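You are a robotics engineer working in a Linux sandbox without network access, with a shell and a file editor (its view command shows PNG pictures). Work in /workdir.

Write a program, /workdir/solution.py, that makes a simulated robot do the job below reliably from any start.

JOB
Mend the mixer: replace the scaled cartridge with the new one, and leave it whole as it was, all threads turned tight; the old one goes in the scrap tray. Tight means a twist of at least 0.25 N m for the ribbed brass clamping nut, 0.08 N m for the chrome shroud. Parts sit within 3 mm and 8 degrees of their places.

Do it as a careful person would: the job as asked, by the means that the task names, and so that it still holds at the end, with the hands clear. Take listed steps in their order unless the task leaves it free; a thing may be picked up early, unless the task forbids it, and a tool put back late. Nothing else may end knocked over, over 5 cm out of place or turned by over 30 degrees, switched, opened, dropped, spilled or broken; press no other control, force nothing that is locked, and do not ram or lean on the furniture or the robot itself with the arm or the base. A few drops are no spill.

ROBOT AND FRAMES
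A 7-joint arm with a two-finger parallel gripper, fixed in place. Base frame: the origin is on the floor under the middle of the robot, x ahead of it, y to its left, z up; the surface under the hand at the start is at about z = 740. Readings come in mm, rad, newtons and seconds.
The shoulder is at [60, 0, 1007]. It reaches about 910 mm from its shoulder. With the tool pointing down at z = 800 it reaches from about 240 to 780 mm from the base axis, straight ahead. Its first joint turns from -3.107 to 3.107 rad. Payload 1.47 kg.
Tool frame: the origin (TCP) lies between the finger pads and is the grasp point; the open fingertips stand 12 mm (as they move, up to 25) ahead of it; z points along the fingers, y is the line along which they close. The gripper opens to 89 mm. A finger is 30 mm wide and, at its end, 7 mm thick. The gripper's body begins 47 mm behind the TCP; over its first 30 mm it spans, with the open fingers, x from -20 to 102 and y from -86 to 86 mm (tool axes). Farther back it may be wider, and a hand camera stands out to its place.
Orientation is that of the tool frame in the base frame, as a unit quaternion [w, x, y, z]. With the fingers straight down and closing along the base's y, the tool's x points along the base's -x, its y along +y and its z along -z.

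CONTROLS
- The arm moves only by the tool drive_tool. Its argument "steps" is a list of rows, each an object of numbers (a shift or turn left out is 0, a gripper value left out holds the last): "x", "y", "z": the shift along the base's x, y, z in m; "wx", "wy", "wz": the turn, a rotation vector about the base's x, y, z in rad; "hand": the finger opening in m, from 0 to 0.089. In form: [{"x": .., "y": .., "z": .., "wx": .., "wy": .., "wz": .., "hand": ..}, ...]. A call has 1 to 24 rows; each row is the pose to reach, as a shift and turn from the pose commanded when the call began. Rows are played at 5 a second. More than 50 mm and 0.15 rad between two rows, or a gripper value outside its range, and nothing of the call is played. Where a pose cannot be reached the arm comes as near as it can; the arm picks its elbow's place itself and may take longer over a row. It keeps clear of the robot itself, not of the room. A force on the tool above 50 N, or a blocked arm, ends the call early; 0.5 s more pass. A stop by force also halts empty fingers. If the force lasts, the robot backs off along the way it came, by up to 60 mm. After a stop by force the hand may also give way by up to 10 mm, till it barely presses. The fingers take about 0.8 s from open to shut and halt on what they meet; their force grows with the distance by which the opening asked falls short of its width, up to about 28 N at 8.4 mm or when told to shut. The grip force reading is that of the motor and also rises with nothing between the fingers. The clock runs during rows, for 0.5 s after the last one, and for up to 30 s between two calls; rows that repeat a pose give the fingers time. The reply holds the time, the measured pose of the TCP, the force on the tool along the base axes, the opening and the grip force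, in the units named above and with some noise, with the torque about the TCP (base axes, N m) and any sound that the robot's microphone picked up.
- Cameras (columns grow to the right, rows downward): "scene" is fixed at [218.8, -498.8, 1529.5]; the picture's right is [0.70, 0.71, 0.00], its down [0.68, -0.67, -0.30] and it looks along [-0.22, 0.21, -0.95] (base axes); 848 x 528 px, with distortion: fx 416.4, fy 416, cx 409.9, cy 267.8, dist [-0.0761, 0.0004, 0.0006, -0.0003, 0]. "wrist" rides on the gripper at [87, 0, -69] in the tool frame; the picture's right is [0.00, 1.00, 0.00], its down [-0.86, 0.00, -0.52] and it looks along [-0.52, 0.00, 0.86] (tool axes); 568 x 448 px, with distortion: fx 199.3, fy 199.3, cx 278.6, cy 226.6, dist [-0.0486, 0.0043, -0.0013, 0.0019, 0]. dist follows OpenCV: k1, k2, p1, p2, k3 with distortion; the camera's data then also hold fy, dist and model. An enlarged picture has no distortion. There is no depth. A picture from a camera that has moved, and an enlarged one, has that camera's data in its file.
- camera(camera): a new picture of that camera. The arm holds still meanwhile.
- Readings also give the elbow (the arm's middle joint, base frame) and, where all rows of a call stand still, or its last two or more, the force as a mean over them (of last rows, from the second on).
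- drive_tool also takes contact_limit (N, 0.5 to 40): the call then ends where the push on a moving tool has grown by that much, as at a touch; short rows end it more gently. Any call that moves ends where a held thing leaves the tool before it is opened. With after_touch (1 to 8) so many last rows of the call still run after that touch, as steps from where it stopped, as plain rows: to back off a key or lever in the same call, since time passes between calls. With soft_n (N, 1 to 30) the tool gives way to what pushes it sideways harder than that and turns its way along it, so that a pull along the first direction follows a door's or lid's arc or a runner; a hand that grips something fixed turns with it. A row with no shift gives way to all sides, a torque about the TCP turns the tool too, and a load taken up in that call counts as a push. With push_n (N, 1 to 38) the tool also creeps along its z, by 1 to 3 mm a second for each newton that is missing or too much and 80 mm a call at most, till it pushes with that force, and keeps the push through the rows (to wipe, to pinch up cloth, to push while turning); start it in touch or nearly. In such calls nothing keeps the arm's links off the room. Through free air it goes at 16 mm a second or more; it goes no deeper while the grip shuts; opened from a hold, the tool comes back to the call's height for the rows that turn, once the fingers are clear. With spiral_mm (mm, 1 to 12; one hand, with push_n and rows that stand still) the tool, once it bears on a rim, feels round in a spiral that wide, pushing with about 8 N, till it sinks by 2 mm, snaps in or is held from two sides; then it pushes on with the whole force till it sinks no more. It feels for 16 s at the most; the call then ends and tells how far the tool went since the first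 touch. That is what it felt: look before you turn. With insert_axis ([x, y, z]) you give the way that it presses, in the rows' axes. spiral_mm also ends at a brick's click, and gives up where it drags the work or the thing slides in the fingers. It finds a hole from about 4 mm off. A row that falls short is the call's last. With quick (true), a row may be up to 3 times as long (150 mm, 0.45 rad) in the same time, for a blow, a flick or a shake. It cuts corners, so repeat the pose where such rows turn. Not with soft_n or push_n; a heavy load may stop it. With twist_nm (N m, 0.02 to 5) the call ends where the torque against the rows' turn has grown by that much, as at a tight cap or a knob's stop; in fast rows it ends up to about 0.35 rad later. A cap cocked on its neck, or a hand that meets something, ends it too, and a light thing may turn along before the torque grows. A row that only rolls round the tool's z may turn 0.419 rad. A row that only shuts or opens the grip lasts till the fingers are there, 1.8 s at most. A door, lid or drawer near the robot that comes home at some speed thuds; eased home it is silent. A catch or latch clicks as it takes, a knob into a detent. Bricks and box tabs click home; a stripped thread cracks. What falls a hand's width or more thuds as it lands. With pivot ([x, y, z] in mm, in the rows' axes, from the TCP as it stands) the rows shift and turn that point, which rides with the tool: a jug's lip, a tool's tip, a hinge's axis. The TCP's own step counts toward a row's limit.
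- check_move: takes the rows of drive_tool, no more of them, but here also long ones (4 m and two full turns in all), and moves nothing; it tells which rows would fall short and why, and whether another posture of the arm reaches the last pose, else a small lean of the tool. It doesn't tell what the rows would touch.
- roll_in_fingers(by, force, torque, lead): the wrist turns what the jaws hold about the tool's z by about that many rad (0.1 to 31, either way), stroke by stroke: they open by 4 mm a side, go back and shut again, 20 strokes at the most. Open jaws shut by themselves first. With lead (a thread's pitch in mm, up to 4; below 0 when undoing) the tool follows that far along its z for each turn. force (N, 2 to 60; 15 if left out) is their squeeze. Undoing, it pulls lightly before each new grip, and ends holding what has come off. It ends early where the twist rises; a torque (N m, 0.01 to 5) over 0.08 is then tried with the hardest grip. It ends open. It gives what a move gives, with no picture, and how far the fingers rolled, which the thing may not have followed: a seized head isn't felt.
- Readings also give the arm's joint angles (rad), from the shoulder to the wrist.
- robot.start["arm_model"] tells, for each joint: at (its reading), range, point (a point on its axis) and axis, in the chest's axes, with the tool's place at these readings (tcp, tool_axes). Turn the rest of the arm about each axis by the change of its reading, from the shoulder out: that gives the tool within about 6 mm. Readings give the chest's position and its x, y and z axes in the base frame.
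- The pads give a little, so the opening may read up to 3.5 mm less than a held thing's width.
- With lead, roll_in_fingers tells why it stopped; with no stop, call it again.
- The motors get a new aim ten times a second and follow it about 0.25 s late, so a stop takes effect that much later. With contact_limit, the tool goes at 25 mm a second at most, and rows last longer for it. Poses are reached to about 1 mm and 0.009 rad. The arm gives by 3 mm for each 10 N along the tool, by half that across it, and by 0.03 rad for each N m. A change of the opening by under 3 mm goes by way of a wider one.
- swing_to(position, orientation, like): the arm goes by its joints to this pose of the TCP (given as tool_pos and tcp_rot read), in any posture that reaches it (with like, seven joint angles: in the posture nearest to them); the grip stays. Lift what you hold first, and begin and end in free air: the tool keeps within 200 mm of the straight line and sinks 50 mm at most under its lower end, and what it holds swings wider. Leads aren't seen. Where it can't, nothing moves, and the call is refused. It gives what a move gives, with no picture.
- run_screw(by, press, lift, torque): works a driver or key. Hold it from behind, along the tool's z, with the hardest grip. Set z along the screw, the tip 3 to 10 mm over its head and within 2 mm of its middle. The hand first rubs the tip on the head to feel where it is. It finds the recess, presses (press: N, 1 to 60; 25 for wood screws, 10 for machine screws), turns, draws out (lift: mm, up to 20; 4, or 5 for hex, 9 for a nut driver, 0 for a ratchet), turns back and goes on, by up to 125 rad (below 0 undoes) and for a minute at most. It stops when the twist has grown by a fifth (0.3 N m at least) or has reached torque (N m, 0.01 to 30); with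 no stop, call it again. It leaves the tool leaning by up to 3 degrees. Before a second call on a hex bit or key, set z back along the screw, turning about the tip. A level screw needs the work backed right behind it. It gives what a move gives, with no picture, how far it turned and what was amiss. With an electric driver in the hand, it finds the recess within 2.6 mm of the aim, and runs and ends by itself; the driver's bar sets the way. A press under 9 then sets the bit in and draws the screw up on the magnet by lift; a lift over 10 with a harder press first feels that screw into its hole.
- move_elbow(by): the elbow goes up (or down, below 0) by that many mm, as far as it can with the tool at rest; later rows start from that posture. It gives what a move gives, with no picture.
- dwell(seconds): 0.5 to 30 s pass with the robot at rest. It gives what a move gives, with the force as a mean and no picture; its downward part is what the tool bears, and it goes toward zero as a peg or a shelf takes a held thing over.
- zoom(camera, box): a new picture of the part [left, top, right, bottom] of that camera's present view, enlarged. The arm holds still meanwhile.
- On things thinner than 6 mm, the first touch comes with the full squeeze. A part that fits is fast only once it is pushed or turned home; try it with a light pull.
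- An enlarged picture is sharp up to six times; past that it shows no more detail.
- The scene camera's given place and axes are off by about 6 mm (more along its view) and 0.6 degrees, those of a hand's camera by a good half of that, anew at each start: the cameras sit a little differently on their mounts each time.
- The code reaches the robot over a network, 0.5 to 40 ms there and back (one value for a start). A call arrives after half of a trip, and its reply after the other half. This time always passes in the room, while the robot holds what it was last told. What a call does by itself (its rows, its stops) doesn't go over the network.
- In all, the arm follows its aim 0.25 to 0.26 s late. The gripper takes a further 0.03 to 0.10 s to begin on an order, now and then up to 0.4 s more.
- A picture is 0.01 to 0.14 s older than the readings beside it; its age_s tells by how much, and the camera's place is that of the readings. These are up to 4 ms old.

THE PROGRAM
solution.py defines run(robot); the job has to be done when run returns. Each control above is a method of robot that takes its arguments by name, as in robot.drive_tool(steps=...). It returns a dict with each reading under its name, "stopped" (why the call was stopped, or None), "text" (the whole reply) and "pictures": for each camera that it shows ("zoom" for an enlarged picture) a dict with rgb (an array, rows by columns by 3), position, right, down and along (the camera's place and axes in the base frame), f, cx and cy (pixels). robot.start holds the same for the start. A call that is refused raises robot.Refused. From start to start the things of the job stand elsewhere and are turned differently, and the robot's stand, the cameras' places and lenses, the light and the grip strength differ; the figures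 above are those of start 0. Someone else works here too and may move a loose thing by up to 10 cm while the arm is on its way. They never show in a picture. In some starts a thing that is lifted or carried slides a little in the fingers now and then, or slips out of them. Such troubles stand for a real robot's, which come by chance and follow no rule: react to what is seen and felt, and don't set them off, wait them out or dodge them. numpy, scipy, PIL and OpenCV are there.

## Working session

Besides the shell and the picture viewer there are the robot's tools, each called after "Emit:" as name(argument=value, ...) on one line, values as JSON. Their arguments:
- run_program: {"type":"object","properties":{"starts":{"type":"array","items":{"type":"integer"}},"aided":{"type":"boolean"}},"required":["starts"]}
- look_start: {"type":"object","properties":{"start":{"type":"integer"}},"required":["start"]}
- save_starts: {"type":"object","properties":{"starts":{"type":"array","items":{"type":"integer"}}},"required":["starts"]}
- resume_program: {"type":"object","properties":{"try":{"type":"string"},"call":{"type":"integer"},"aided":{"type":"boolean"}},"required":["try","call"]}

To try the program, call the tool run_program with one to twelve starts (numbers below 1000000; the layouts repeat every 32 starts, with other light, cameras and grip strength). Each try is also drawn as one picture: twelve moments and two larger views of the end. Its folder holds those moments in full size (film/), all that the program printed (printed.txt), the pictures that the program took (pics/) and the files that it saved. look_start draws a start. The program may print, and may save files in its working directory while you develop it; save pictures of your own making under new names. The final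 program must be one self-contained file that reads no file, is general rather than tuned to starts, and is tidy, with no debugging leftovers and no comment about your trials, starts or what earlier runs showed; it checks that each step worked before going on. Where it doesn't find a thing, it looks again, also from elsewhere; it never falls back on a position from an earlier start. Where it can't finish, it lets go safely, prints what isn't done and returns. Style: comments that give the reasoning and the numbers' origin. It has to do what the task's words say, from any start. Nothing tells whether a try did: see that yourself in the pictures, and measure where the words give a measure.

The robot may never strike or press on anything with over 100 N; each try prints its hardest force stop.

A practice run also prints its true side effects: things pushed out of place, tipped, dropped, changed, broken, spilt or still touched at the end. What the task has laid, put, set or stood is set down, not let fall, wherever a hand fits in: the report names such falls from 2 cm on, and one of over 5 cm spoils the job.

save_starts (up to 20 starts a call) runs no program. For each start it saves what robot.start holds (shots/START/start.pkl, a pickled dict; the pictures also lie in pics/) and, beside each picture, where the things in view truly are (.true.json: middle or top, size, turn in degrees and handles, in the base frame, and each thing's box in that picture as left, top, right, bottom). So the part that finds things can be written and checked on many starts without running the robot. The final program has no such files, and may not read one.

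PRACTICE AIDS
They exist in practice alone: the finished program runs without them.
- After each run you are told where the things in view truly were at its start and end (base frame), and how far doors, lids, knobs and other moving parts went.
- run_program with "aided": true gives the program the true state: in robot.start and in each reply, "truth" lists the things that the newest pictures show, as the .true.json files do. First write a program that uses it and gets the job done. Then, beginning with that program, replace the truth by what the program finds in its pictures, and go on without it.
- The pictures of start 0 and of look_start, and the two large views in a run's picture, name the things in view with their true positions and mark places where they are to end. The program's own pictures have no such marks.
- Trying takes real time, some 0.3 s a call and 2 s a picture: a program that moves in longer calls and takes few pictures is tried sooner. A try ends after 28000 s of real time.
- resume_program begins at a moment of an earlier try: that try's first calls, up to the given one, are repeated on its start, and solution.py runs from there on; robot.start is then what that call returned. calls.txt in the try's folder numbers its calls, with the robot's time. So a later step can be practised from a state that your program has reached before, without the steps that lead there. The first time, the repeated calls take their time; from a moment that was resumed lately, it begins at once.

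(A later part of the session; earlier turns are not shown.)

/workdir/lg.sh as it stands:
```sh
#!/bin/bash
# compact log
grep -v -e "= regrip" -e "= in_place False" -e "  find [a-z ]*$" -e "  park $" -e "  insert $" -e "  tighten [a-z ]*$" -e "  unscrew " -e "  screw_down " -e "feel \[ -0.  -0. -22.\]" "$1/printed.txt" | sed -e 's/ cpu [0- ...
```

Emit:
run_program(starts=[15,19,20,21,22,24,25,27], aided=true)

```text
start 15: the program ran to its end; ended at 1049 s after 468 calls; force stops 0; side effects: none; picture: runs/033_start15/film.png
truly, at the start (base frame, mm): new cartridge middle [618.0, -380.0, 776.0], turned 149.0 degrees; chrome mixer lever middle [668.0, -202.0, 891.0], turned -135.0 degrees; chrome shroud middle [647.0, -223.0, 847.0], turned -135.0 degrees; scrap top [457.0, -332.0, 744.0], turned -107.0 degrees; scrap tray middle [457.0, -332.0, 757.0], turned -107.0 degrees
truly, at the end (base frame, mm): chrome mixer lever middle [668.0, -202.0, 891.0], turned -135.0 degrees; chrome shroud middle [647.0, -223.0, 847.0], turned -56.0 degrees; scaled cartridge middle [457.0, -332.0, 780.0], turned 114.0 degrees; scrap top [457.0, -332.0, 744.0], turned -107.0 degrees; scrap tray middle [457.0, -332.0, 757.0], turned -107.0 degrees
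 0.14 F [0.1 0.2 0. ] 
 924.9 #413        turn -0.04 went -0.03 Tz 0.14 F [ 0.2  0.  -0.1] 
 926.0 #414        turn -0.04 went -0.03 Tz 0.16 F [-0.9 -0.4  2.1] 
 927.1 #415        turn -0.04 went -0.03 Tz 0.28 F [ 0.8 -0.3  0.4] 
 928.2 #416        turn -0.04 went -0.03 Tz 0.13 F [1.6 0.5 0.1] 
 929.3 #417        turn -0.04 went -0.03 Tz 0.17 F [-0.9  0.6  0.6] 
 930.5 #418        turn -0.04 went -0.03 Tz 0.34 F [-3.   0.7  1.1] 
 930.5 #418      = tighten True cpu 0.0
 933.5 #420  put_on shroud False
 933.5 #420    find shroud
 934.5 #421        swing [-0.04, 0.61, -0.46, 1.36, 0.29, 1.23, 2.02] -> [-0.22, 0.57, -0.2, 1.36, 0.13, 1.21, 2.11] moved 0.3 
 942.2 #425      = look_on_mixer shroud 0.73 [ 647.  -222.9  819.6] yaw 45.1 tilt 0.0 | err [-0.   0.1 -0.1] ttilt 0 cpu 1.2
 942.2 #425    = in_place True cpu 0.0
 942.2 #425  put_on lever True
 942.2 #425    find lever
 947.5 #427        swing [-0.77, 0.15, 0.55, 2.02, -0.09, 1.0, -1.94] -> [-0.45, 0.13, 0.22, 2.02, -0.03, 1.0, -1.98] moved 0.6 
 958.0 #433      = look_on_table lever 0.64 [ 523.4 -109.3  740. ] yaw 64.5 tilt 0.0 | err [-0.3  0.5 -0. ] ttilt 0 dyaw 0.5 cpu 10.1
 958.0 #433    = in_place False cpu 0.0
 976.1 #437    = pick op 43.4 tool [ 523.1 -109.   765.9] tilt 0 roll 1.70 cpu 0.1
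 980.6 #438    insert 
 984.9 #441      = look_in_hand 0.65 grip [ 0.1 -0.  27.8] [ 646.2 -222.1  909.7] yaw 44.5 tilt 0.4 | err [ 0.5  1.  -1.1] ttilt 0 dyaw 0.5 cpu 0.3
 995.0 #448      feel [ -0.   -0.  -17.6] -> True went [ 1.1 -0.2 -2.9] F [ 2.8 -1.6 -2.3]
1001.2 #449      rest {'push_n': 10, 'spiral_mm': 3} went [  0.8  -0.3 -11. ] F [0.8 0.2 5.4] stopped in row 3: it sank and bears again, or is held from two sides; the comman | clock: 1001.2
1002.3 #450      rest {'push_n': 15} went [ 0.1  0.  -0.1] F [-6.4  3.   9.8]  | clock: 1002.3
1002.3 #450    = insert [ 647.9 -221.9  874.6] yaw 45.2 tilt 0.3 | err [ 0.1  0.4 -1.4] ttilt 0 dyaw 0.2 cpu 0.4
1005.6 #452  put_on lever False
1005.6 #452    find lever
1016.0 #458      = look_on_mixer lever 0.71 [ 646.8 -222.6  875.3] yaw 45.4 tilt 0.1 | err [-1.1 -0.2  0.4] ttilt 3 dyaw 0.4 cpu 5.0
1016.0 #458    = in_place True cpu 0.0
1016.0 #458  scrap scaled cartridge True
1016.0 #458    find scaled cartridge
1033.6 #465      = look_on_table scaled cartridge 0.70 [ 455.7 -332.9  743.9] yaw 23.3 tilt 0.4 | err [ 0.3 -0.3 -0.6] ttilt 0 dyaw -0.7 cpu 7.5
1045.5 #467    = find_tray [ 457.9 -333.8] true [457.0, -332.0, 744.0] cpu 1.4
The mixer is mended.
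1048.8 #468  end

start 19: the program ran to its end; ended at 970 s after 431 calls; force stops 0; side effects: none; picture: runs/033_start19/film.png
truly, at the start (base frame, mm): new cartridge middle [542.0, 392.0, 776.0], turned -66.0 degrees; chrome mixer lever middle [615.0, 380.0, 891.0], turned -90.0 degrees; chrome shroud middle [615.0, 350.0, 847.0], turned -90.0 degrees; scrap top [685.0, 180.0, 744.0], turned -158.0 degrees; scrap tray middle [685.0, 180.0, 757.0], turned -158.0 degrees
truly, at the end (base frame, mm): chrome mixer lever middle [614.0, 380.0, 891.0], turned -88.0 degrees; chrome shroud middle [615.0, 350.0, 847.0], turned 66.0 degrees; scaled cartridge middle [686.0, 181.0, 780.0], turned 164.0 degrees; scrap top [685.0, 180.0, 744.0], turned -158.0 degrees; scrap tray middle [685.0, 180.0, 757.0], turned -158.0 degrees
70      turn -2.50 went -2.32 Tz 0.04 F [2.9 0.4 1.4] 
 831.8 #373      = regrip op 54.1 F [-0.   1.2 -0.1] cpu 0.0
 836.1 #374      turn -2.50 went -2.33 Tz 0.03 F [-0.7  2.9  2.5] 
 839.4 #375      turn -2.50 went -1.70 Tz -0.13 F [-0.4  2.7  0.9] stopped in row 14: the torque grew by th
 839.4 #375      tighten shroud
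 840.5 #376        turn -0.04 went -0.02 Tz 0.12 F [-2.7  0.8  1. ] 
 841.6 #377        turn -0.04 went -0.04 Tz 0.18 F [0.1 2.2 0.2] 
 843.5 #378        turn -0.04 went -0.03 Tz 0.14 F [ 0.1  1.4 -0.1] 
 844.6 #379        turn -0.04 went -0.03 Tz 0.38 F [-0.2  0.7 -0.4] 
 844.6 #379      = tighten True cpu 0.0
 848.2 #381  put_on shroud False
 848.2 #381    find shroud
 855.6 #385      = look_on_mixer shroud 0.69 [615.  350.4 820. ] yaw 90.1 tilt 0.0 | err [-0.   0.4  0.3] ttilt 0 cpu 1.9
 855.6 #385    = in_place True cpu 0.0
 855.6 #385  put_on lever True
 855.6 #385    find lever
 861.4 #387        swing [0.11, 0.17, 0.48, 1.99, -0.09, 1.0, -1.93] -> [0.34, 0.15, 0.24, 1.99, -0.04, 1.0, -1.96] moved 0.1 
 871.9 #393      = look_on_table lever 0.64 [485.8 268.9 740. ] yaw 122.7 tilt 0.0 | err [ 0.3 -0.1  0. ] ttilt 0 dyaw -0.3 cpu 15.2
 871.9 #393    = in_place False cpu 0.0
 898.6 #400    = pick op 43.7 tool [485.7 268.2 766. ] tilt 0 roll 1.45 cpu 0.1
 903.1 #401    insert 
 907.2 #404      = look_in_hand 0.66 grip [-0.5  0.2 27. ] [613.7 352.  911.9] yaw 89.6 tilt 0.4 | err [-0.2 -0.5 -1.1] ttilt 0 dyaw -0.4 cpu 0.3
 918.3 #412      feel [-0. -0. -8.] -> True went [ 0.8  0.2 -5.3] F [0.  1.1 0.7]
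 926.9 #413      rest {'push_n': 10, 'spiral_mm': 3} went [  0.8   0.6 -13. ] F [0.  0.4 5.5] stopped in row 3: it sank and bears again, or is held from two sides; the comman | clock: 926.9
 928.0 #414      rest {'push_n': 15} went [ 0.3  0.1 -0.1] F [-5.  -2.9  9.6]  | clock: 928.0
 928.0 #414    = insert [615.2 350.8 875.4] yaw 91.1 tilt 0.1 | err [-0.3 -0.6 -0.7] ttilt 0 dyaw 0.1 cpu 0.5
 931.3 #416  put_on lever False
 931.3 #416    find lever
 941.9 #422      = look_on_mixer lever 0.66 [615.3 350.6 875.8] yaw 92.0 tilt 1.5 | err [ 0.3 -0.5  0.1] ttilt 3 dyaw 0.0 cpu 4.0
 941.9 #422    = in_place True cpu 0.0
 941.9 #422  scrap scaled cartridge True
 941.9 #422    find scaled cartridge
 956.9 #428      = look_on_table scaled cartridge 0.64 [685.6 179.6 743.9] yaw 72.8 tilt 0.3 | err [ 0.  -0.1 -0.6] ttilt 0 dyaw -1.2 cpu 5.9
 967.1 #430    = find_tray [683.8 179.2] true [685.0, 180.0, 744.0] cpu 1.3
The mixer is mended.
 970.5 #431  end

start 20: the program ran to its end; ended at 830 s after 353 calls; force stops 0; side effects: none; picture: runs/033_start20/film.png
truly, at the start (base frame, mm): new cartridge middle [266.0, -450.0, 776.0], turned 164.0 degrees; chrome mixer lever middle [379.0, -515.0, 891.0], turned -180.0 degrees; chrome shroud middle [350.0, -515.0, 847.0], turned 180.0 degrees; scrap top [165.0, -598.0, 744.0], turned 151.0 degrees; scrap tray middle [165.0, -598.0, 757.0], turned 151.0 degrees
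truly, at the end (base frame, mm): chrome mixer lever middle [380.0, -516.0, 891.0], turned -180.0 degrees; chrome shroud middle [350.0, -515.0, 847.0], turned -20.0 degrees; scaled cartridge middle [167.0, -598.0, 780.0], turned 72.0 degrees; scrap top [165.0, -598.0, 744.0], turned 151.0 degrees; scrap tray middle [165.0, -598.0, 757.0], turned 151.0 degrees
3.8  1.2] 
 699.3 #298      turn -2.50 went -1.69 Tz -0.15 F [-1.3 -1.6  1.1] stopped in row 14: the torque grew by th
 699.3 #298      tighten shroud
 700.4 #299        turn -0.04 went -0.02 Tz 0.13 F [-0.2 -0.3  0.6] 
 701.6 #300        turn -0.04 went -0.03 Tz 0.14 F [-0.6 -0.3 -0.2] 
 702.7 #301        turn -0.04 went -0.04 Tz 0.11 F [-0.7 -0.3 -0. ] 
 703.8 #302        turn -0.04 went -0.03 Tz 0.16 F [-0.4  0.1 -0.1] 
 704.9 #303        turn -0.04 went -0.01 Tz 0.71 F [ 0.2 -0.8  0.6] 
 704.9 #303      = tighten True cpu 0.0
 707.8 #305  put_on shroud False
 707.8 #305    find shroud
 708.8 #306        swing [-0.69, 0.47, -0.46, 1.57, 0.22, 1.15, 1.92] -> [-0.92, 0.44, -0.17, 1.57, 0.08, 1.13, 2.01] moved 0.5 
 716.4 #310      = look_on_mixer shroud 0.70 [ 349.9 -514.9  819.9] yaw 0.3 tilt 0.0 | err [-0.1  0.1  0.2] ttilt 0 cpu 1.7
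 716.4 #310    = in_place True cpu 0.0
 716.4 #310  put_on lever True
 716.4 #310    find lever
 722.5 #312        swing [-1.36, 0.04, 0.46, 2.13, -0.02, 0.98, -1.98] -> [-1.36, 0.04, 0.46, 2.13, -0.02, 0.98, -1.98] moved 0.2 
 733.0 #318      = look_on_table lever 0.69 [ 348.7 -366.4  740. ] yaw 38.4 tilt 0.0 | err [ 0.1 -0.6  0. ] ttilt 0 dyaw 0.4 cpu 11.0
 733.0 #318    = in_place False cpu 0.0
 760.8 #324    = pick op 43.6 tool [ 348.5 -365.7  765.9] tilt 0 roll -1.54 cpu 0.2
 765.3 #325    insert 
 769.4 #328      = look_in_hand 0.58 grip [-0.2 -0.  27.2] [ 350.3 -514.5  909.6] yaw 0.6 tilt 0.1 | err [-0.1 -0.2 -0.4] ttilt 0 dyaw 0.6 cpu 0.4
 779.3 #334      feel [ -0.   -0.  -16.8] -> True went [ -0.2  -0.7 -12.5] F [ 0.7  0.2 -0.1]
 780.4 #335      rest {'push_n': 15} went [ 0.1 -0.1 -0.1] F [-1.1  3.   9.1]  | clock: 780.4
 780.4 #335    = insert [ 350.2 -515.9  875.2] yaw 0.1 tilt 0.3 | err [-0.2  0.2 -0.7] ttilt 0 dyaw 0.1 cpu 0.5
 783.2 #337  put_on lever False
 783.2 #337    find lever
 795.3 #343      = look_on_mixer lever 0.68 [ 350.  -515.6  875.4] yaw 0.2 tilt 0.5 | err [-1.5  0.5  0.6] ttilt 3 dyaw 0.2 cpu 5.8
 795.3 #343    = in_place True cpu 0.0
 795.3 #343  scrap scaled cartridge True
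 795.3 #343    find scaled cartridge
 801.9 #344        swing [-0.67, 0.47, -0.49, 1.52, 0.23, 1.21, 1.86] -> [-0.9, 0.44, -0.19, 1.52, 0.09, 1.19, 1.95] moved 0.5 
 813.5 #350      = look_on_table scaled cartridge 0.73 [ 164.9 -597.8  744.3] yaw -18.1 tilt 0.4 | err [-0.5 -0.3 -0.3] ttilt 0 dyaw -0.1 cpu 9.1
 826.9 #352    = find_tray [ 167. -599.] true [165.0, -598.0, 744.0] cpu 1.4
The mixer is mended.
 830.4 #353  end

start 21: the program ran to its end; ended at 977 s after 411 calls; force stops 0; side effects: none; picture: runs/033_start21/film.png
truly, at the start (base frame, mm): new cartridge middle [451.0, 402.0, 776.0], turned 33.0 degrees; chrome mixer lever middle [565.0, 379.0, 891.0], turned -90.0 degrees; chrome shroud middle [565.0, 350.0, 847.0], turned -90.0 degrees; scrap top [666.0, 91.0, 744.0], turned -70.0 degrees
truly, at the end (base frame, mm): chrome mixer lever middle [564.0, 379.0, 891.0], turned -89.0 degrees; chrome shroud middle [565.0, 350.0, 847.0], turned -115.0 degrees; scaled cartridge middle [669.0, 92.0, 780.0], turned 154.0 degrees; scrap top [666.0, 91.0, 744.0], turned -70.0 degrees; scrap tray middle [666.0, 91.0, 757.0], turned -70.0 degrees
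48.5 #358        turn -0.04 went -0.03 Tz 0.13 F [0.  0.3 0.2] 
 849.6 #359        turn -0.04 went -0.03 Tz 0.10 F [ 0.1 -0.1 -0.2] 
 850.7 #360        turn -0.04 went -0.03 Tz 0.12 F [-0.  -0.2  0.1] 
 851.9 #361        turn -0.04 went -0.02 Tz 0.30 F [ 0.1 -1.1 -0.2] 
 853.0 #362        turn -0.04 went -0.04 Tz 0.29 F [-2.2 -2.6  0.8] 
 853.0 #362      = tighten True cpu 0.0
 855.8 #364  put_on shroud False
 855.8 #364    find shroud
 856.8 #365        swing [1.04, 0.6, -0.6, 1.41, 0.35, 1.24, 1.96] -> [0.88, 0.56, -0.37, 1.42, 0.21, 1.21, 2.04] moved 0.5 
 864.6 #369      = look_on_mixer shroud 0.70 [564.9 350.3 820. ] yaw 89.8 tilt 0.0 | err [-0.1  0.3  0.3] ttilt 0 cpu 1.7
 864.6 #369    = in_place True cpu 0.0
 864.6 #369  put_on lever True
 864.6 #369    find lever
 880.0 #376      = look_on_table lever 0.62 [434.9 270.4 740. ] yaw -53.8 tilt 0.0 | err [-0.2  0.4  0. ] ttilt 0 dyaw 0.2 cpu 14.7
 880.0 #376    = in_place False cpu 0.0
 905.2 #382    = pick op 43.8 tool [434.9 271.  766.2] tilt 0 roll 1.58 cpu 0.1
 909.7 #383    insert 
 917.5 #387      = look_in_hand 0.62 grip [ 0.5  0.  27.4] [565.6 349.5 911.7] yaw 88.8 tilt 0.3 | err [ 0.3 -1.  -1.2] ttilt 0 dyaw -1.2 cpu 0.3
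 922.9 #390      feel [-0. -0. -8.] -> True went [ 1.1 -0.3 -4.7] F [ 0.3 -1.  -0.5]
 926.1 #391      rest {'push_n': 10, 'spiral_mm': 3} went [ -0.9  -0.8 -14.1] F [-2.3 -0.8  4. ] stopped in row 3: it sank and bears again, or is held from two sides; the comman | clock: 926.1
 927.2 #392      rest {'push_n': 15} went [ 0.   0.2 -0.1] F [-4.7 -3.4  9.6]  | clock: 927.2
 927.2 #392    = insert [565.1 349.4 874.8] yaw 90.5 tilt 0.5 | err [ 0.8 -1.2 -1. ] ttilt 1 dyaw -0.5 cpu 0.4
 930.5 #394  put_on lever False
 930.5 #394    find lever
 934.6 #397        swing [0.26, 0.55, 0.47, 1.4, -0.26, 1.24, -1.85] -> [0.49, 0.52, 0.16, 1.4, -0.09, 1.23, -1.94] moved 0.4 
 943.8 #401      = look_on_mixer lever 0.68 [565.  349.6 875.4] yaw 89.9 tilt 0.3 | err [ 1.  -0.7  0.2] ttilt 3 dyaw -1.1 cpu 4.7
 943.8 #401    = in_place True cpu 0.0
 943.8 #401  scrap scaled cartridge True
 943.8 #401    find scaled cartridge
 952.2 #404        swing [0.58, 0.68, -0.58, 1.51, 0.4, 1.07, 1.77] -> [0.4, 0.62, -0.32, 1.52, 0.21, 1.03, 1.88] moved 0.1 
 961.4 #408      = look_on_table scaled cartridge 0.71 [668.4  90.5 744.2] yaw 63.3 tilt 0.4 | err [ 0.3 -0.1 -0.3] ttilt 0 dyaw -0.7 cpu 7.3
 973.0 #410    = find_tray [667.   88.9] true [666.0, 91.0, 744.0] cpu 1.5
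The mixer is mended.
 977.0 #411  end

start 22: the program ran to its end; ended at 875 s after 371 calls; force stops 0; side effects: none; picture: runs/033_start22/film.png
truly, at the start (base frame, mm): new cartridge middle [341.0, -407.0, 776.0], turned 158.0 degrees; chrome mixer lever middle [379.0, -515.0, 891.0], turned -180.0 degrees; chrome shroud middle [350.0, -515.0, 847.0], turned 180.0 degrees; scrap top [222.0, -396.0, 744.0], turned -120.0 degrees; scrap tray middle [222.0, -396.0, 757.0], turned -120.0 degrees
truly, at the end (base frame, mm): chrome mixer lever middle [380.0, -514.0, 891.0], turned -179.0 degrees; chrome shroud middle [350.0, -515.0, 847.0], turned -21.0 degrees; scaled cartridge middle [221.0, -397.0, 780.0], turned -97.0 degrees; scrap top [222.0, -396.0, 744.0], turned -120.0 degrees; scrap tray middle [222.0, -396.0, 757.0], turned -120.0 degrees
05 F [-0.9 -0.8  3. ] 
 724.9 #313      = regrip op 53.7 F [0.2 0.1 0.3] cpu 0.0
 729.2 #314      turn -2.50 went -2.33 Tz 0.03 F [ 3.5 -4.7  0.6] 
 732.5 #315      turn -2.50 went -1.70 Tz -0.06 F [ 0.1 -1.3  2.1] stopped in row 14: the torque grew by th
 732.5 #315      tighten shroud
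 733.6 #316        turn -0.04 went -0.02 Tz 0.11 F [-0.4 -0.7  0.3] 
 734.8 #317        turn -0.04 went -0.03 Tz 0.14 F [-0.4 -0.4  0.2] 
 735.9 #318        turn -0.04 went -0.03 Tz 0.14 F [0.  0.4 0.2] 
 737.0 #319        turn -0.04 went -0.03 Tz 0.16 F [-0.5  1.1  1.7] 
 738.2 #320        turn -0.04 went -0.03 Tz 0.24 F [1.3 0.7 0.8] 
 739.3 #321        turn -0.04 went -0.03 Tz 0.22 F [0.7 0.7 0.4] 
 739.3 #321      = tighten True cpu 0.0
 742.6 #323  put_on shroud False
 742.6 #323    find shroud
 750.3 #327      = look_on_mixer shroud 0.74 [ 350.2 -514.9  819.9] yaw 0.1 tilt 0.0 | err [0.2 0.1 0.3] ttilt 0 cpu 1.9
 750.3 #327    = in_place True cpu 0.0
 750.3 #327  put_on lever True
 750.3 #327    find lever
 764.9 #333      = look_on_table lever 0.64 [ 469.9 -405.4  740. ] yaw 46.1 tilt 0.0 | err [-1.3  0.2  0. ] ttilt 0 dyaw 1.1 cpu 15.2
 764.9 #333    = in_place False cpu 0.0
 794.9 #338    = pick op 43.8 tool [ 469.4 -405.6  766.3] tilt 0 roll -1.42 cpu 0.2
 799.4 #339    insert 
 803.8 #342      = look_in_hand 0.55 grip [ 0.4 -0.  28.1] [ 349.8 -515.4  909.4] yaw -0.8 tilt 0.2 | err [-0.7  0.1 -1.4] ttilt 0 dyaw 0.2 cpu 0.5
 816.7 #351      feel [ -0.   -0.  -17.1] -> True went [-0.7 -0.1 -2. ] F [-0.7  0.3 -1.6]
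 823.6 #352      rest {'push_n': 10, 'spiral_mm': 3} went [ -0.7   0.4 -11.3] F [-1.6 -0.3  5.5] stopped in row 3: it sank and bears again, or is held from two sides; the comman | clock: 823.6
 824.8 #353      rest {'push_n': 15} went [ 0.3 -0.3 -0.1] F [-2.7  2.7 10. ]  | clock: 824.8
 824.8 #353    = insert [ 350.1 -515.6  874.8] yaw 0.5 tilt 1.6 | err [-0.5  0.  -0.8] ttilt 2 dyaw -0.5 cpu 0.7
 828.1 #355  put_on lever False
 828.1 #355    find lever
 840.2 #361      = look_on_mixer lever 0.69 [ 350.  -514.7  875.3] yaw 0.0 tilt 0.6 | err [-1.2 -0.7  0. ] ttilt 3 dyaw -1.0 cpu 5.8
 840.2 #361    = in_place True cpu 0.0
 840.2 #361  scrap scaled cartridge True
 840.2 #361    find scaled cartridge
 858.6 #368      = look_on_table scaled cartridge 0.70 [ 222.3 -396.4  743.8] yaw 174.9 tilt 0.5 | err [-0.1  0.4 -0.7] ttilt 0 dyaw 1.9 cpu 8.9
 871.9 #370    = find_tray [ 221.1 -394.9] true [222.0, -396.0, 744.0] cpu 1.5
The mixer is mended.
 874.9 #371  end

start 24: the program ran to its end; ended at 878 s after 393 calls; force stops 0; side effects: none; picture: runs/033_start24/film.png
truly, at the start (base frame, mm): new cartridge middle [427.0, 309.0, 776.0], turned -36.0 degrees; chrome mixer lever middle [615.0, 380.0, 891.0], turned -90.0 degrees; chrome shroud middle [615.0, 350.0, 847.0], turned -90.0 degrees; scrap top [607.0, 68.0, 744.0], turned -101.0 degrees
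truly, at the end (base frame, mm): chrome mixer lever middle [615.0, 379.0, 891.0], turned -91.0 degrees; chrome shroud middle [615.0, 350.0, 847.0], turned 67.0 degrees; scaled cartridge middle [606.0, 70.0, 780.0], turned 155.0 degrees; scrap top [607.0, 68.0, 744.0], turned -101.0 degrees; scrap tray middle [607.0, 68.0, 757.0], turned -101.0 degrees
5        turn -0.04 went -0.02 Tz 0.10 F [-0.2  0.9  0.8] 
 740.6 #336        turn -0.04 went -0.03 Tz 0.13 F [ 0.   0.7 -0.1] 
 741.8 #337        turn -0.04 went -0.03 Tz 0.10 F [-0.   0.   0.2] 
 742.9 #338        turn -0.04 went -0.04 Tz 0.17 F [0.  1.2 0.2] 
 744.0 #339        turn -0.04 went -0.03 Tz 0.18 F [-0.2  1.4 -0. ] 
 745.1 #340        turn -0.04 went -0.02 Tz 0.37 F [ 0.2  1.6 -0.2] 
 745.1 #340      = tighten True cpu 0.0
 748.1 #342  put_on shroud False
 748.1 #342    find shroud
 755.7 #346      = look_on_mixer shroud 0.68 [614.8 350.1 819.5] yaw 90.1 tilt 0.0 | err [-0.2  0.1 -0.1] ttilt 0 cpu 1.8
 755.7 #346    = in_place True cpu 0.0
 755.7 #346  put_on lever True
 755.7 #346    find lever
 761.8 #349        swing [0.37, 0.52, 0.5, 1.73, -0.3, 0.97, -1.8] -> [0.62, 0.47, 0.2, 1.74, -0.12, 0.94, -1.92] moved 0.5 
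 771.0 #353      = look_on_table lever 0.68 [465.  411.6 740. ] yaw 134.9 tilt 0.0 | err [-0.2  0.8 -0. ] ttilt 0 dyaw -0.1 cpu 12.9
 771.0 #353    = in_place False cpu 0.0
 784.8 #354      swing [1.19, 0.51, -0.47, 1.72, 0.27, 0.97, 1.82] -> [0.93, 0.47, -0.15, 1.73, 0.08, 0.95, 1.95] moved 0.2 
 799.5 #359    = pick op 43.8 tool [465.3 411.4 766. ] tilt 0 roll -1.33 cpu 0.2
 804.0 #360    insert 
 805.0 #361      swing [0.39, 0.52, 0.48, 1.73, -0.29, 0.96, -1.38] -> [0.64, 0.48, 0.18, 1.74, -0.1, 0.93, -1.49] moved 0.6 
 809.4 #364      = look_in_hand 0.58 grip [ 0.4  0.1 27.4] [613.7 351.5 909.9] yaw 90.8 tilt 0.1 | err [ 0.3  0.1 -1.2] ttilt 0 dyaw -0.2 cpu 0.4
 823.8 #374      feel [ -0.   -0.  -14.9] -> True went [ -0.3   0.1 -10.7] F [0.  0.  0.6]
 824.9 #375      rest {'push_n': 15} went [ 0.4  0.3 -0.1] F [-2.9 -1.7  8.7]  | clock: 824.9
 824.9 #375    = insert [614.9 350.8 875.1] yaw 90.3 tilt 0.4 | err [-0.4  0.4 -0.9] ttilt 0 dyaw 0.3 cpu 0.6
 828.2 #377  put_on lever False
 828.2 #377    find lever
 840.2 #383      = look_on_mixer lever 0.68 [614.6 350.5 875. ] yaw 89.6 tilt 0.0 | err [-0.2  0.1  0. ] ttilt 3 dyaw 0.6 cpu 6.0
 840.2 #383    = in_place True cpu 0.0
 840.2 #383  scrap scaled cartridge True
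 840.2 #383    find scaled cartridge
 849.8 #386        swing [0.7, 0.47, -0.65, 1.85, 0.35, 0.94, 1.77] -> [0.47, 0.41, -0.38, 1.86, 0.19, 0.91, 1.87] moved 0.2 
 859.0 #390      = look_on_table scaled cartridge 0.68 [605.1  69.3 744. ] yaw 64.5 tilt 0.3 | err [-0.1  0.7 -0.6] ttilt 0 dyaw -0.5 cpu 10.6
 873.9 #392    = find_tray [605.9  68.2] true [607.0, 68.0, 744.0] cpu 1.5
The mixer is mended.
 877.7 #393  end

start 25: the program ran to its end; ended at 979 s after 427 calls; force stops 0; side effects: none; picture: runs/033_start25/film.png
truly, at the start (base frame, mm): new cartridge middle [676.0, 115.0, 776.0], turned -87.0 degrees; chrome mixer lever middle [665.0, 280.0, 891.0], turned -90.0 degrees; chrome shroud middle [665.0, 250.0, 847.0], turned -90.0 degrees; scrap top [644.0, -15.0, 744.0], turned 24.0 degrees
truly, at the end (base frame, mm): chrome mixer lever middle [664.0, 279.0, 891.0], turned -89.0 degrees; chrome shroud middle [665.0, 250.0, 847.0], turned -15.0 degrees; scaled cartridge middle [645.0, -13.0, 780.0], turned 156.0 degrees; scrap top [644.0, -15.0, 744.0], turned 24.0 degrees; scrap tray middle [644.0, -15.0, 757.0], turned 24.0 degrees
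] stopped in row 14: the torque grew by th
 812.6 #361      tighten shroud
 813.8 #362        turn -0.04 went -0.02 Tz 0.16 F [0.5 0.3 0.3] 
 815.0 #363        turn -0.04 went -0.03 Tz 0.11 F [ 0.3 -0.2  0.3] 
 816.1 #364        turn -0.04 went -0.03 Tz 0.15 F [ 0.1 -0.   0.1] 
 817.2 #365        turn -0.04 went -0.03 Tz 0.10 F [ 0.1  0.1 -0.3] 
 818.4 #366        turn -0.04 went -0.02 Tz 0.44 F [-0.2 -0.2  0.1] 
 818.4 #366      = tighten True cpu 0.0
 821.3 #368  put_on shroud False
 821.3 #368    find shroud
 828.9 #372      = look_on_mixer shroud 0.74 [665.  250.1 820.1] yaw 89.9 tilt 0.0 | err [-0.   0.1  0.4] ttilt 0 cpu 1.4
 828.9 #372    = in_place True cpu 0.0
 828.9 #372  put_on lever True
 828.9 #372    find lever
 844.2 #379      = look_on_table lever 0.66 [515.2 251.4 740. ] yaw 118.6 tilt 0.0 | err [0.5 0.5 0. ] ttilt 0 dyaw -0.4 cpu 14.1
 844.2 #379    = in_place False cpu 0.0
 867.2 #383    = pick op 43.7 tool [515.4 251.4 766.5] tilt 0 roll 1.54 cpu 0.1
 870.1 #384    SLIP lever from [515.4 251.4 766.5] at [515.7 251.3 818.1] the part slipped out of the fingers
lever: the part slipped out of the fingers
 870.1 #384  free_hand 
 876.0 #387  put_on lever False
 876.0 #387    find lever
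 887.1 #393      = look_on_table lever 0.65 [520.  234.3 740. ] yaw 136.9 tilt 0.0 | err [ 0.2 -0.1  0. ] ttilt 0 dyaw -0.1 cpu 14.9
 887.1 #393    = in_place False cpu 0.0
 910.1 #397    = pick op 43.2 tool [520.2 234.2 765.4] tilt 0 roll -1.75 cpu 0.1
 914.6 #398    insert 
 919.0 #401      = look_in_hand 0.61 grip [ 0.2  0.1 26.1] [663.4 250.7 909.5] yaw 89.7 tilt 0.2 | err [ 0.5  0.2 -0.4] ttilt 0 dyaw -0.3 cpu 0.3
 931.3 #409      feel [ -0.   -0.  -17.1] -> True went [ -0.4   0.1 -12.5] F [0.4 1.  0.4]
 932.4 #410      rest {'push_n': 15} went [ 0.3  0.2 -0.1] F [-3.3 -0.9  8.9]  | clock: 932.4
 932.4 #410    = insert [664.7 250.7 875.5] yaw 89.8 tilt 0.5 | err [-0.3  0.2 -0.3] ttilt 0 dyaw -0.2 cpu 0.4
 935.8 #412  put_on lever False
 935.8 #412    find lever
 947.7 #418      = look_on_mixer lever 0.63 [664.8 250.1 876.1] yaw 92.2 tilt 2.0 | err [-0.3  0.2  0.1] ttilt 3 dyaw 1.2 cpu 4.4
 947.7 #418    = in_place True cpu 0.0
 947.7 #418  scrap scaled cartridge True
 947.7 #418    find scaled cartridge
 964.0 #424      = look_on_table scaled cartridge 0.70 [644.8 -14.8 744.5] yaw 65.3 tilt 0.3 | err [ 0.6 -0.3  0. ] ttilt 0 dyaw -0.7 cpu 7.1
 975.6 #426    = find_tray [643.9 -16.9] true [644.0, -15.0, 744.0] cpu 1.3
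The mixer is mended.
 979.2 #427  end

start 27: the program ran to its end; ended at 748 s after 356 calls; force stops 0; side effects: none; picture: runs/033_start27/film.png
truly, at the start (base frame, mm): new cartridge middle [509.0, 307.0, 776.0], turned -131.0 degrees; chrome mixer lever middle [615.0, 330.0, 891.0], turned -90.0 degrees; chrome shroud middle [615.0, 300.0, 847.0], turned -90.0 degrees; scrap top [704.0, 153.0, 744.0], turned 179.0 degrees
truly, at the end (base frame, mm): new cartridge middle [634.0, 46.0, 776.0], turned -157.0 degrees; white slip washer middle [353.0, -75.0, 757.0], turned -116.0 degrees; red stop ring middle [425.0, 220.0, 743.0], turned -87.0 degrees; chrome mixer lever middle [465.0, 422.0, 756.0], turned -47.0 degrees; ribbed brass clamping nut middle [405.0, 320.0, 756.0], turned -29.0 degrees; chrome shroud middle [505.0, 161.0, 767.0], turned 126.0 degrees; scaled cartridge middle [703.0, 152.0, 780.0], turned -14.0 degrees; scrap top [704.0, 153.0, 744.0], turned 179.0 degrees; scrap tray middle [704.0, 153.0, 757.0], turned 179.0 degrees
slip washer
 623.5 #291      = look_on_table slip washer 0.00 [636.   43.1 749.7] yaw 17.9 tilt 27.0 | err [282.2 117.2  -4.8] ttilt 90 cpu 2.0
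 637.4 #297      = candidates [array([340., -77.])] cpu 0.2
 645.5 #301      = look_on_table slip washer 0.13 [340.4 -69.4 740. ] yaw 20.4 tilt 0.0 | err [-12.6   5.6 -14.3] ttilt 90 cpu 1.1
 650.1 #304      swing [-0.69, -0.28, 0.63, 2.23, 0.18, 1.15, 1.85] -> [-0.41, -0.24, 0.38, 2.24, 0.1, 1.13, 1.92] moved 0.3 
 659.3 #308      = candidates [] cpu 0.2
 671.8 #314      = candidates [] cpu 0.2
 683.4 #320      = candidates [array([647., -10.])] cpu 0.2
 692.4 #324      = look_on_table slip washer 0.00 [645.1  17.1 740. ] yaw 20.4 tilt 0.0 | err [292.1  92.1 -14.3] ttilt 90 cpu 0.5
 693.9 #325      swing [0.52, 0.6, -0.66, 1.67, 0.41, 1.02, 0.64] -> [0.26, 0.52, -0.33, 1.68, 0.19, 0.98, 0.78] moved 0.5 
 699.0 #328      swing [0.19, 0.01, -0.75, 1.99, 0.01, 1.13, 1.99] -> [0.19, 0.01, -0.75, 1.99, 0.01, 1.13, 1.99] moved 0.1 
 700.1 #329      swing [0.19, 0.01, -0.75, 1.99, 0.01, 1.13, 1.99] -> [0.19, 0.01, -0.75, 1.99, 0.01, 1.13, 1.99] moved 0.0 
 705.8 #332      swing [0.14, 0.01, -0.7, 2.0, 0.01, 1.14, -0.0] -> [0.14, 0.01, -0.7, 2.0, 0.01, 1.14, -0.0] moved 0.0 
 707.0 #333      swing [0.14, 0.01, -0.7, 2.0, 0.01, 1.14, -0.0] -> [0.14, 0.01, -0.7, 2.0, 0.01, 1.14, -0.0] moved 0.0 
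 711.5 #335      = candidates [array([342., -65.])] cpu 0.3
 712.9 #336        swing [0.09, 0.01, -0.65, 1.99, 0.01, 1.14, -2.01] -> [0.09, 0.01, -0.65, 1.99, 0.01, 1.14, -2.01] moved 0.1 
 714.1 #337        swing [0.09, 0.01, -0.65, 1.99, 0.01, 1.14, -2.01] -> [0.09, 0.01, -0.65, 1.99, 0.01, 1.14, -2.01] moved 0.1 
 720.9 #341      = look_on_table slip washer 0.12 [339.9 -70.  740. ] yaw 20.4 tilt 0.0 | err [-13.1   5.  -14.3] ttilt 90 cpu 0.7
 730.5 #346      swing [-0.26, 0.75, 0.47, 0.98, -0.31, 1.47, 0.14] -> [-0.11, 0.72, 0.19, 0.98, -0.12, 1.45, 0.05] moved 0.4 
 735.1 #348      = candidates [array([587., 240.]), array([334., -75.])] cpu 0.4
 736.7 #349        swing [-0.27, 0.74, 0.49, 1.0, -0.33, 1.46, -1.85] -> [-0.13, 0.71, 0.23, 1.01, -0.15, 1.44, -1.93] moved 0.6 
 746.2 #355      = look_on_table slip washer 0.00 [582.6 240.5 740. ] yaw 20.4 tilt 0.0 | err [229.6 315.5 -14.3] ttilt 90 cpu 1.5
 746.2 #355  free_hand 
Stopped: the slip washer was not found. Not done: fit the slip washer; fit the clamping nut; fit the stop ring; fit the shroud; fit the lever; check that the scaled cartridge is in the tray.
 748.4 #356  end
```

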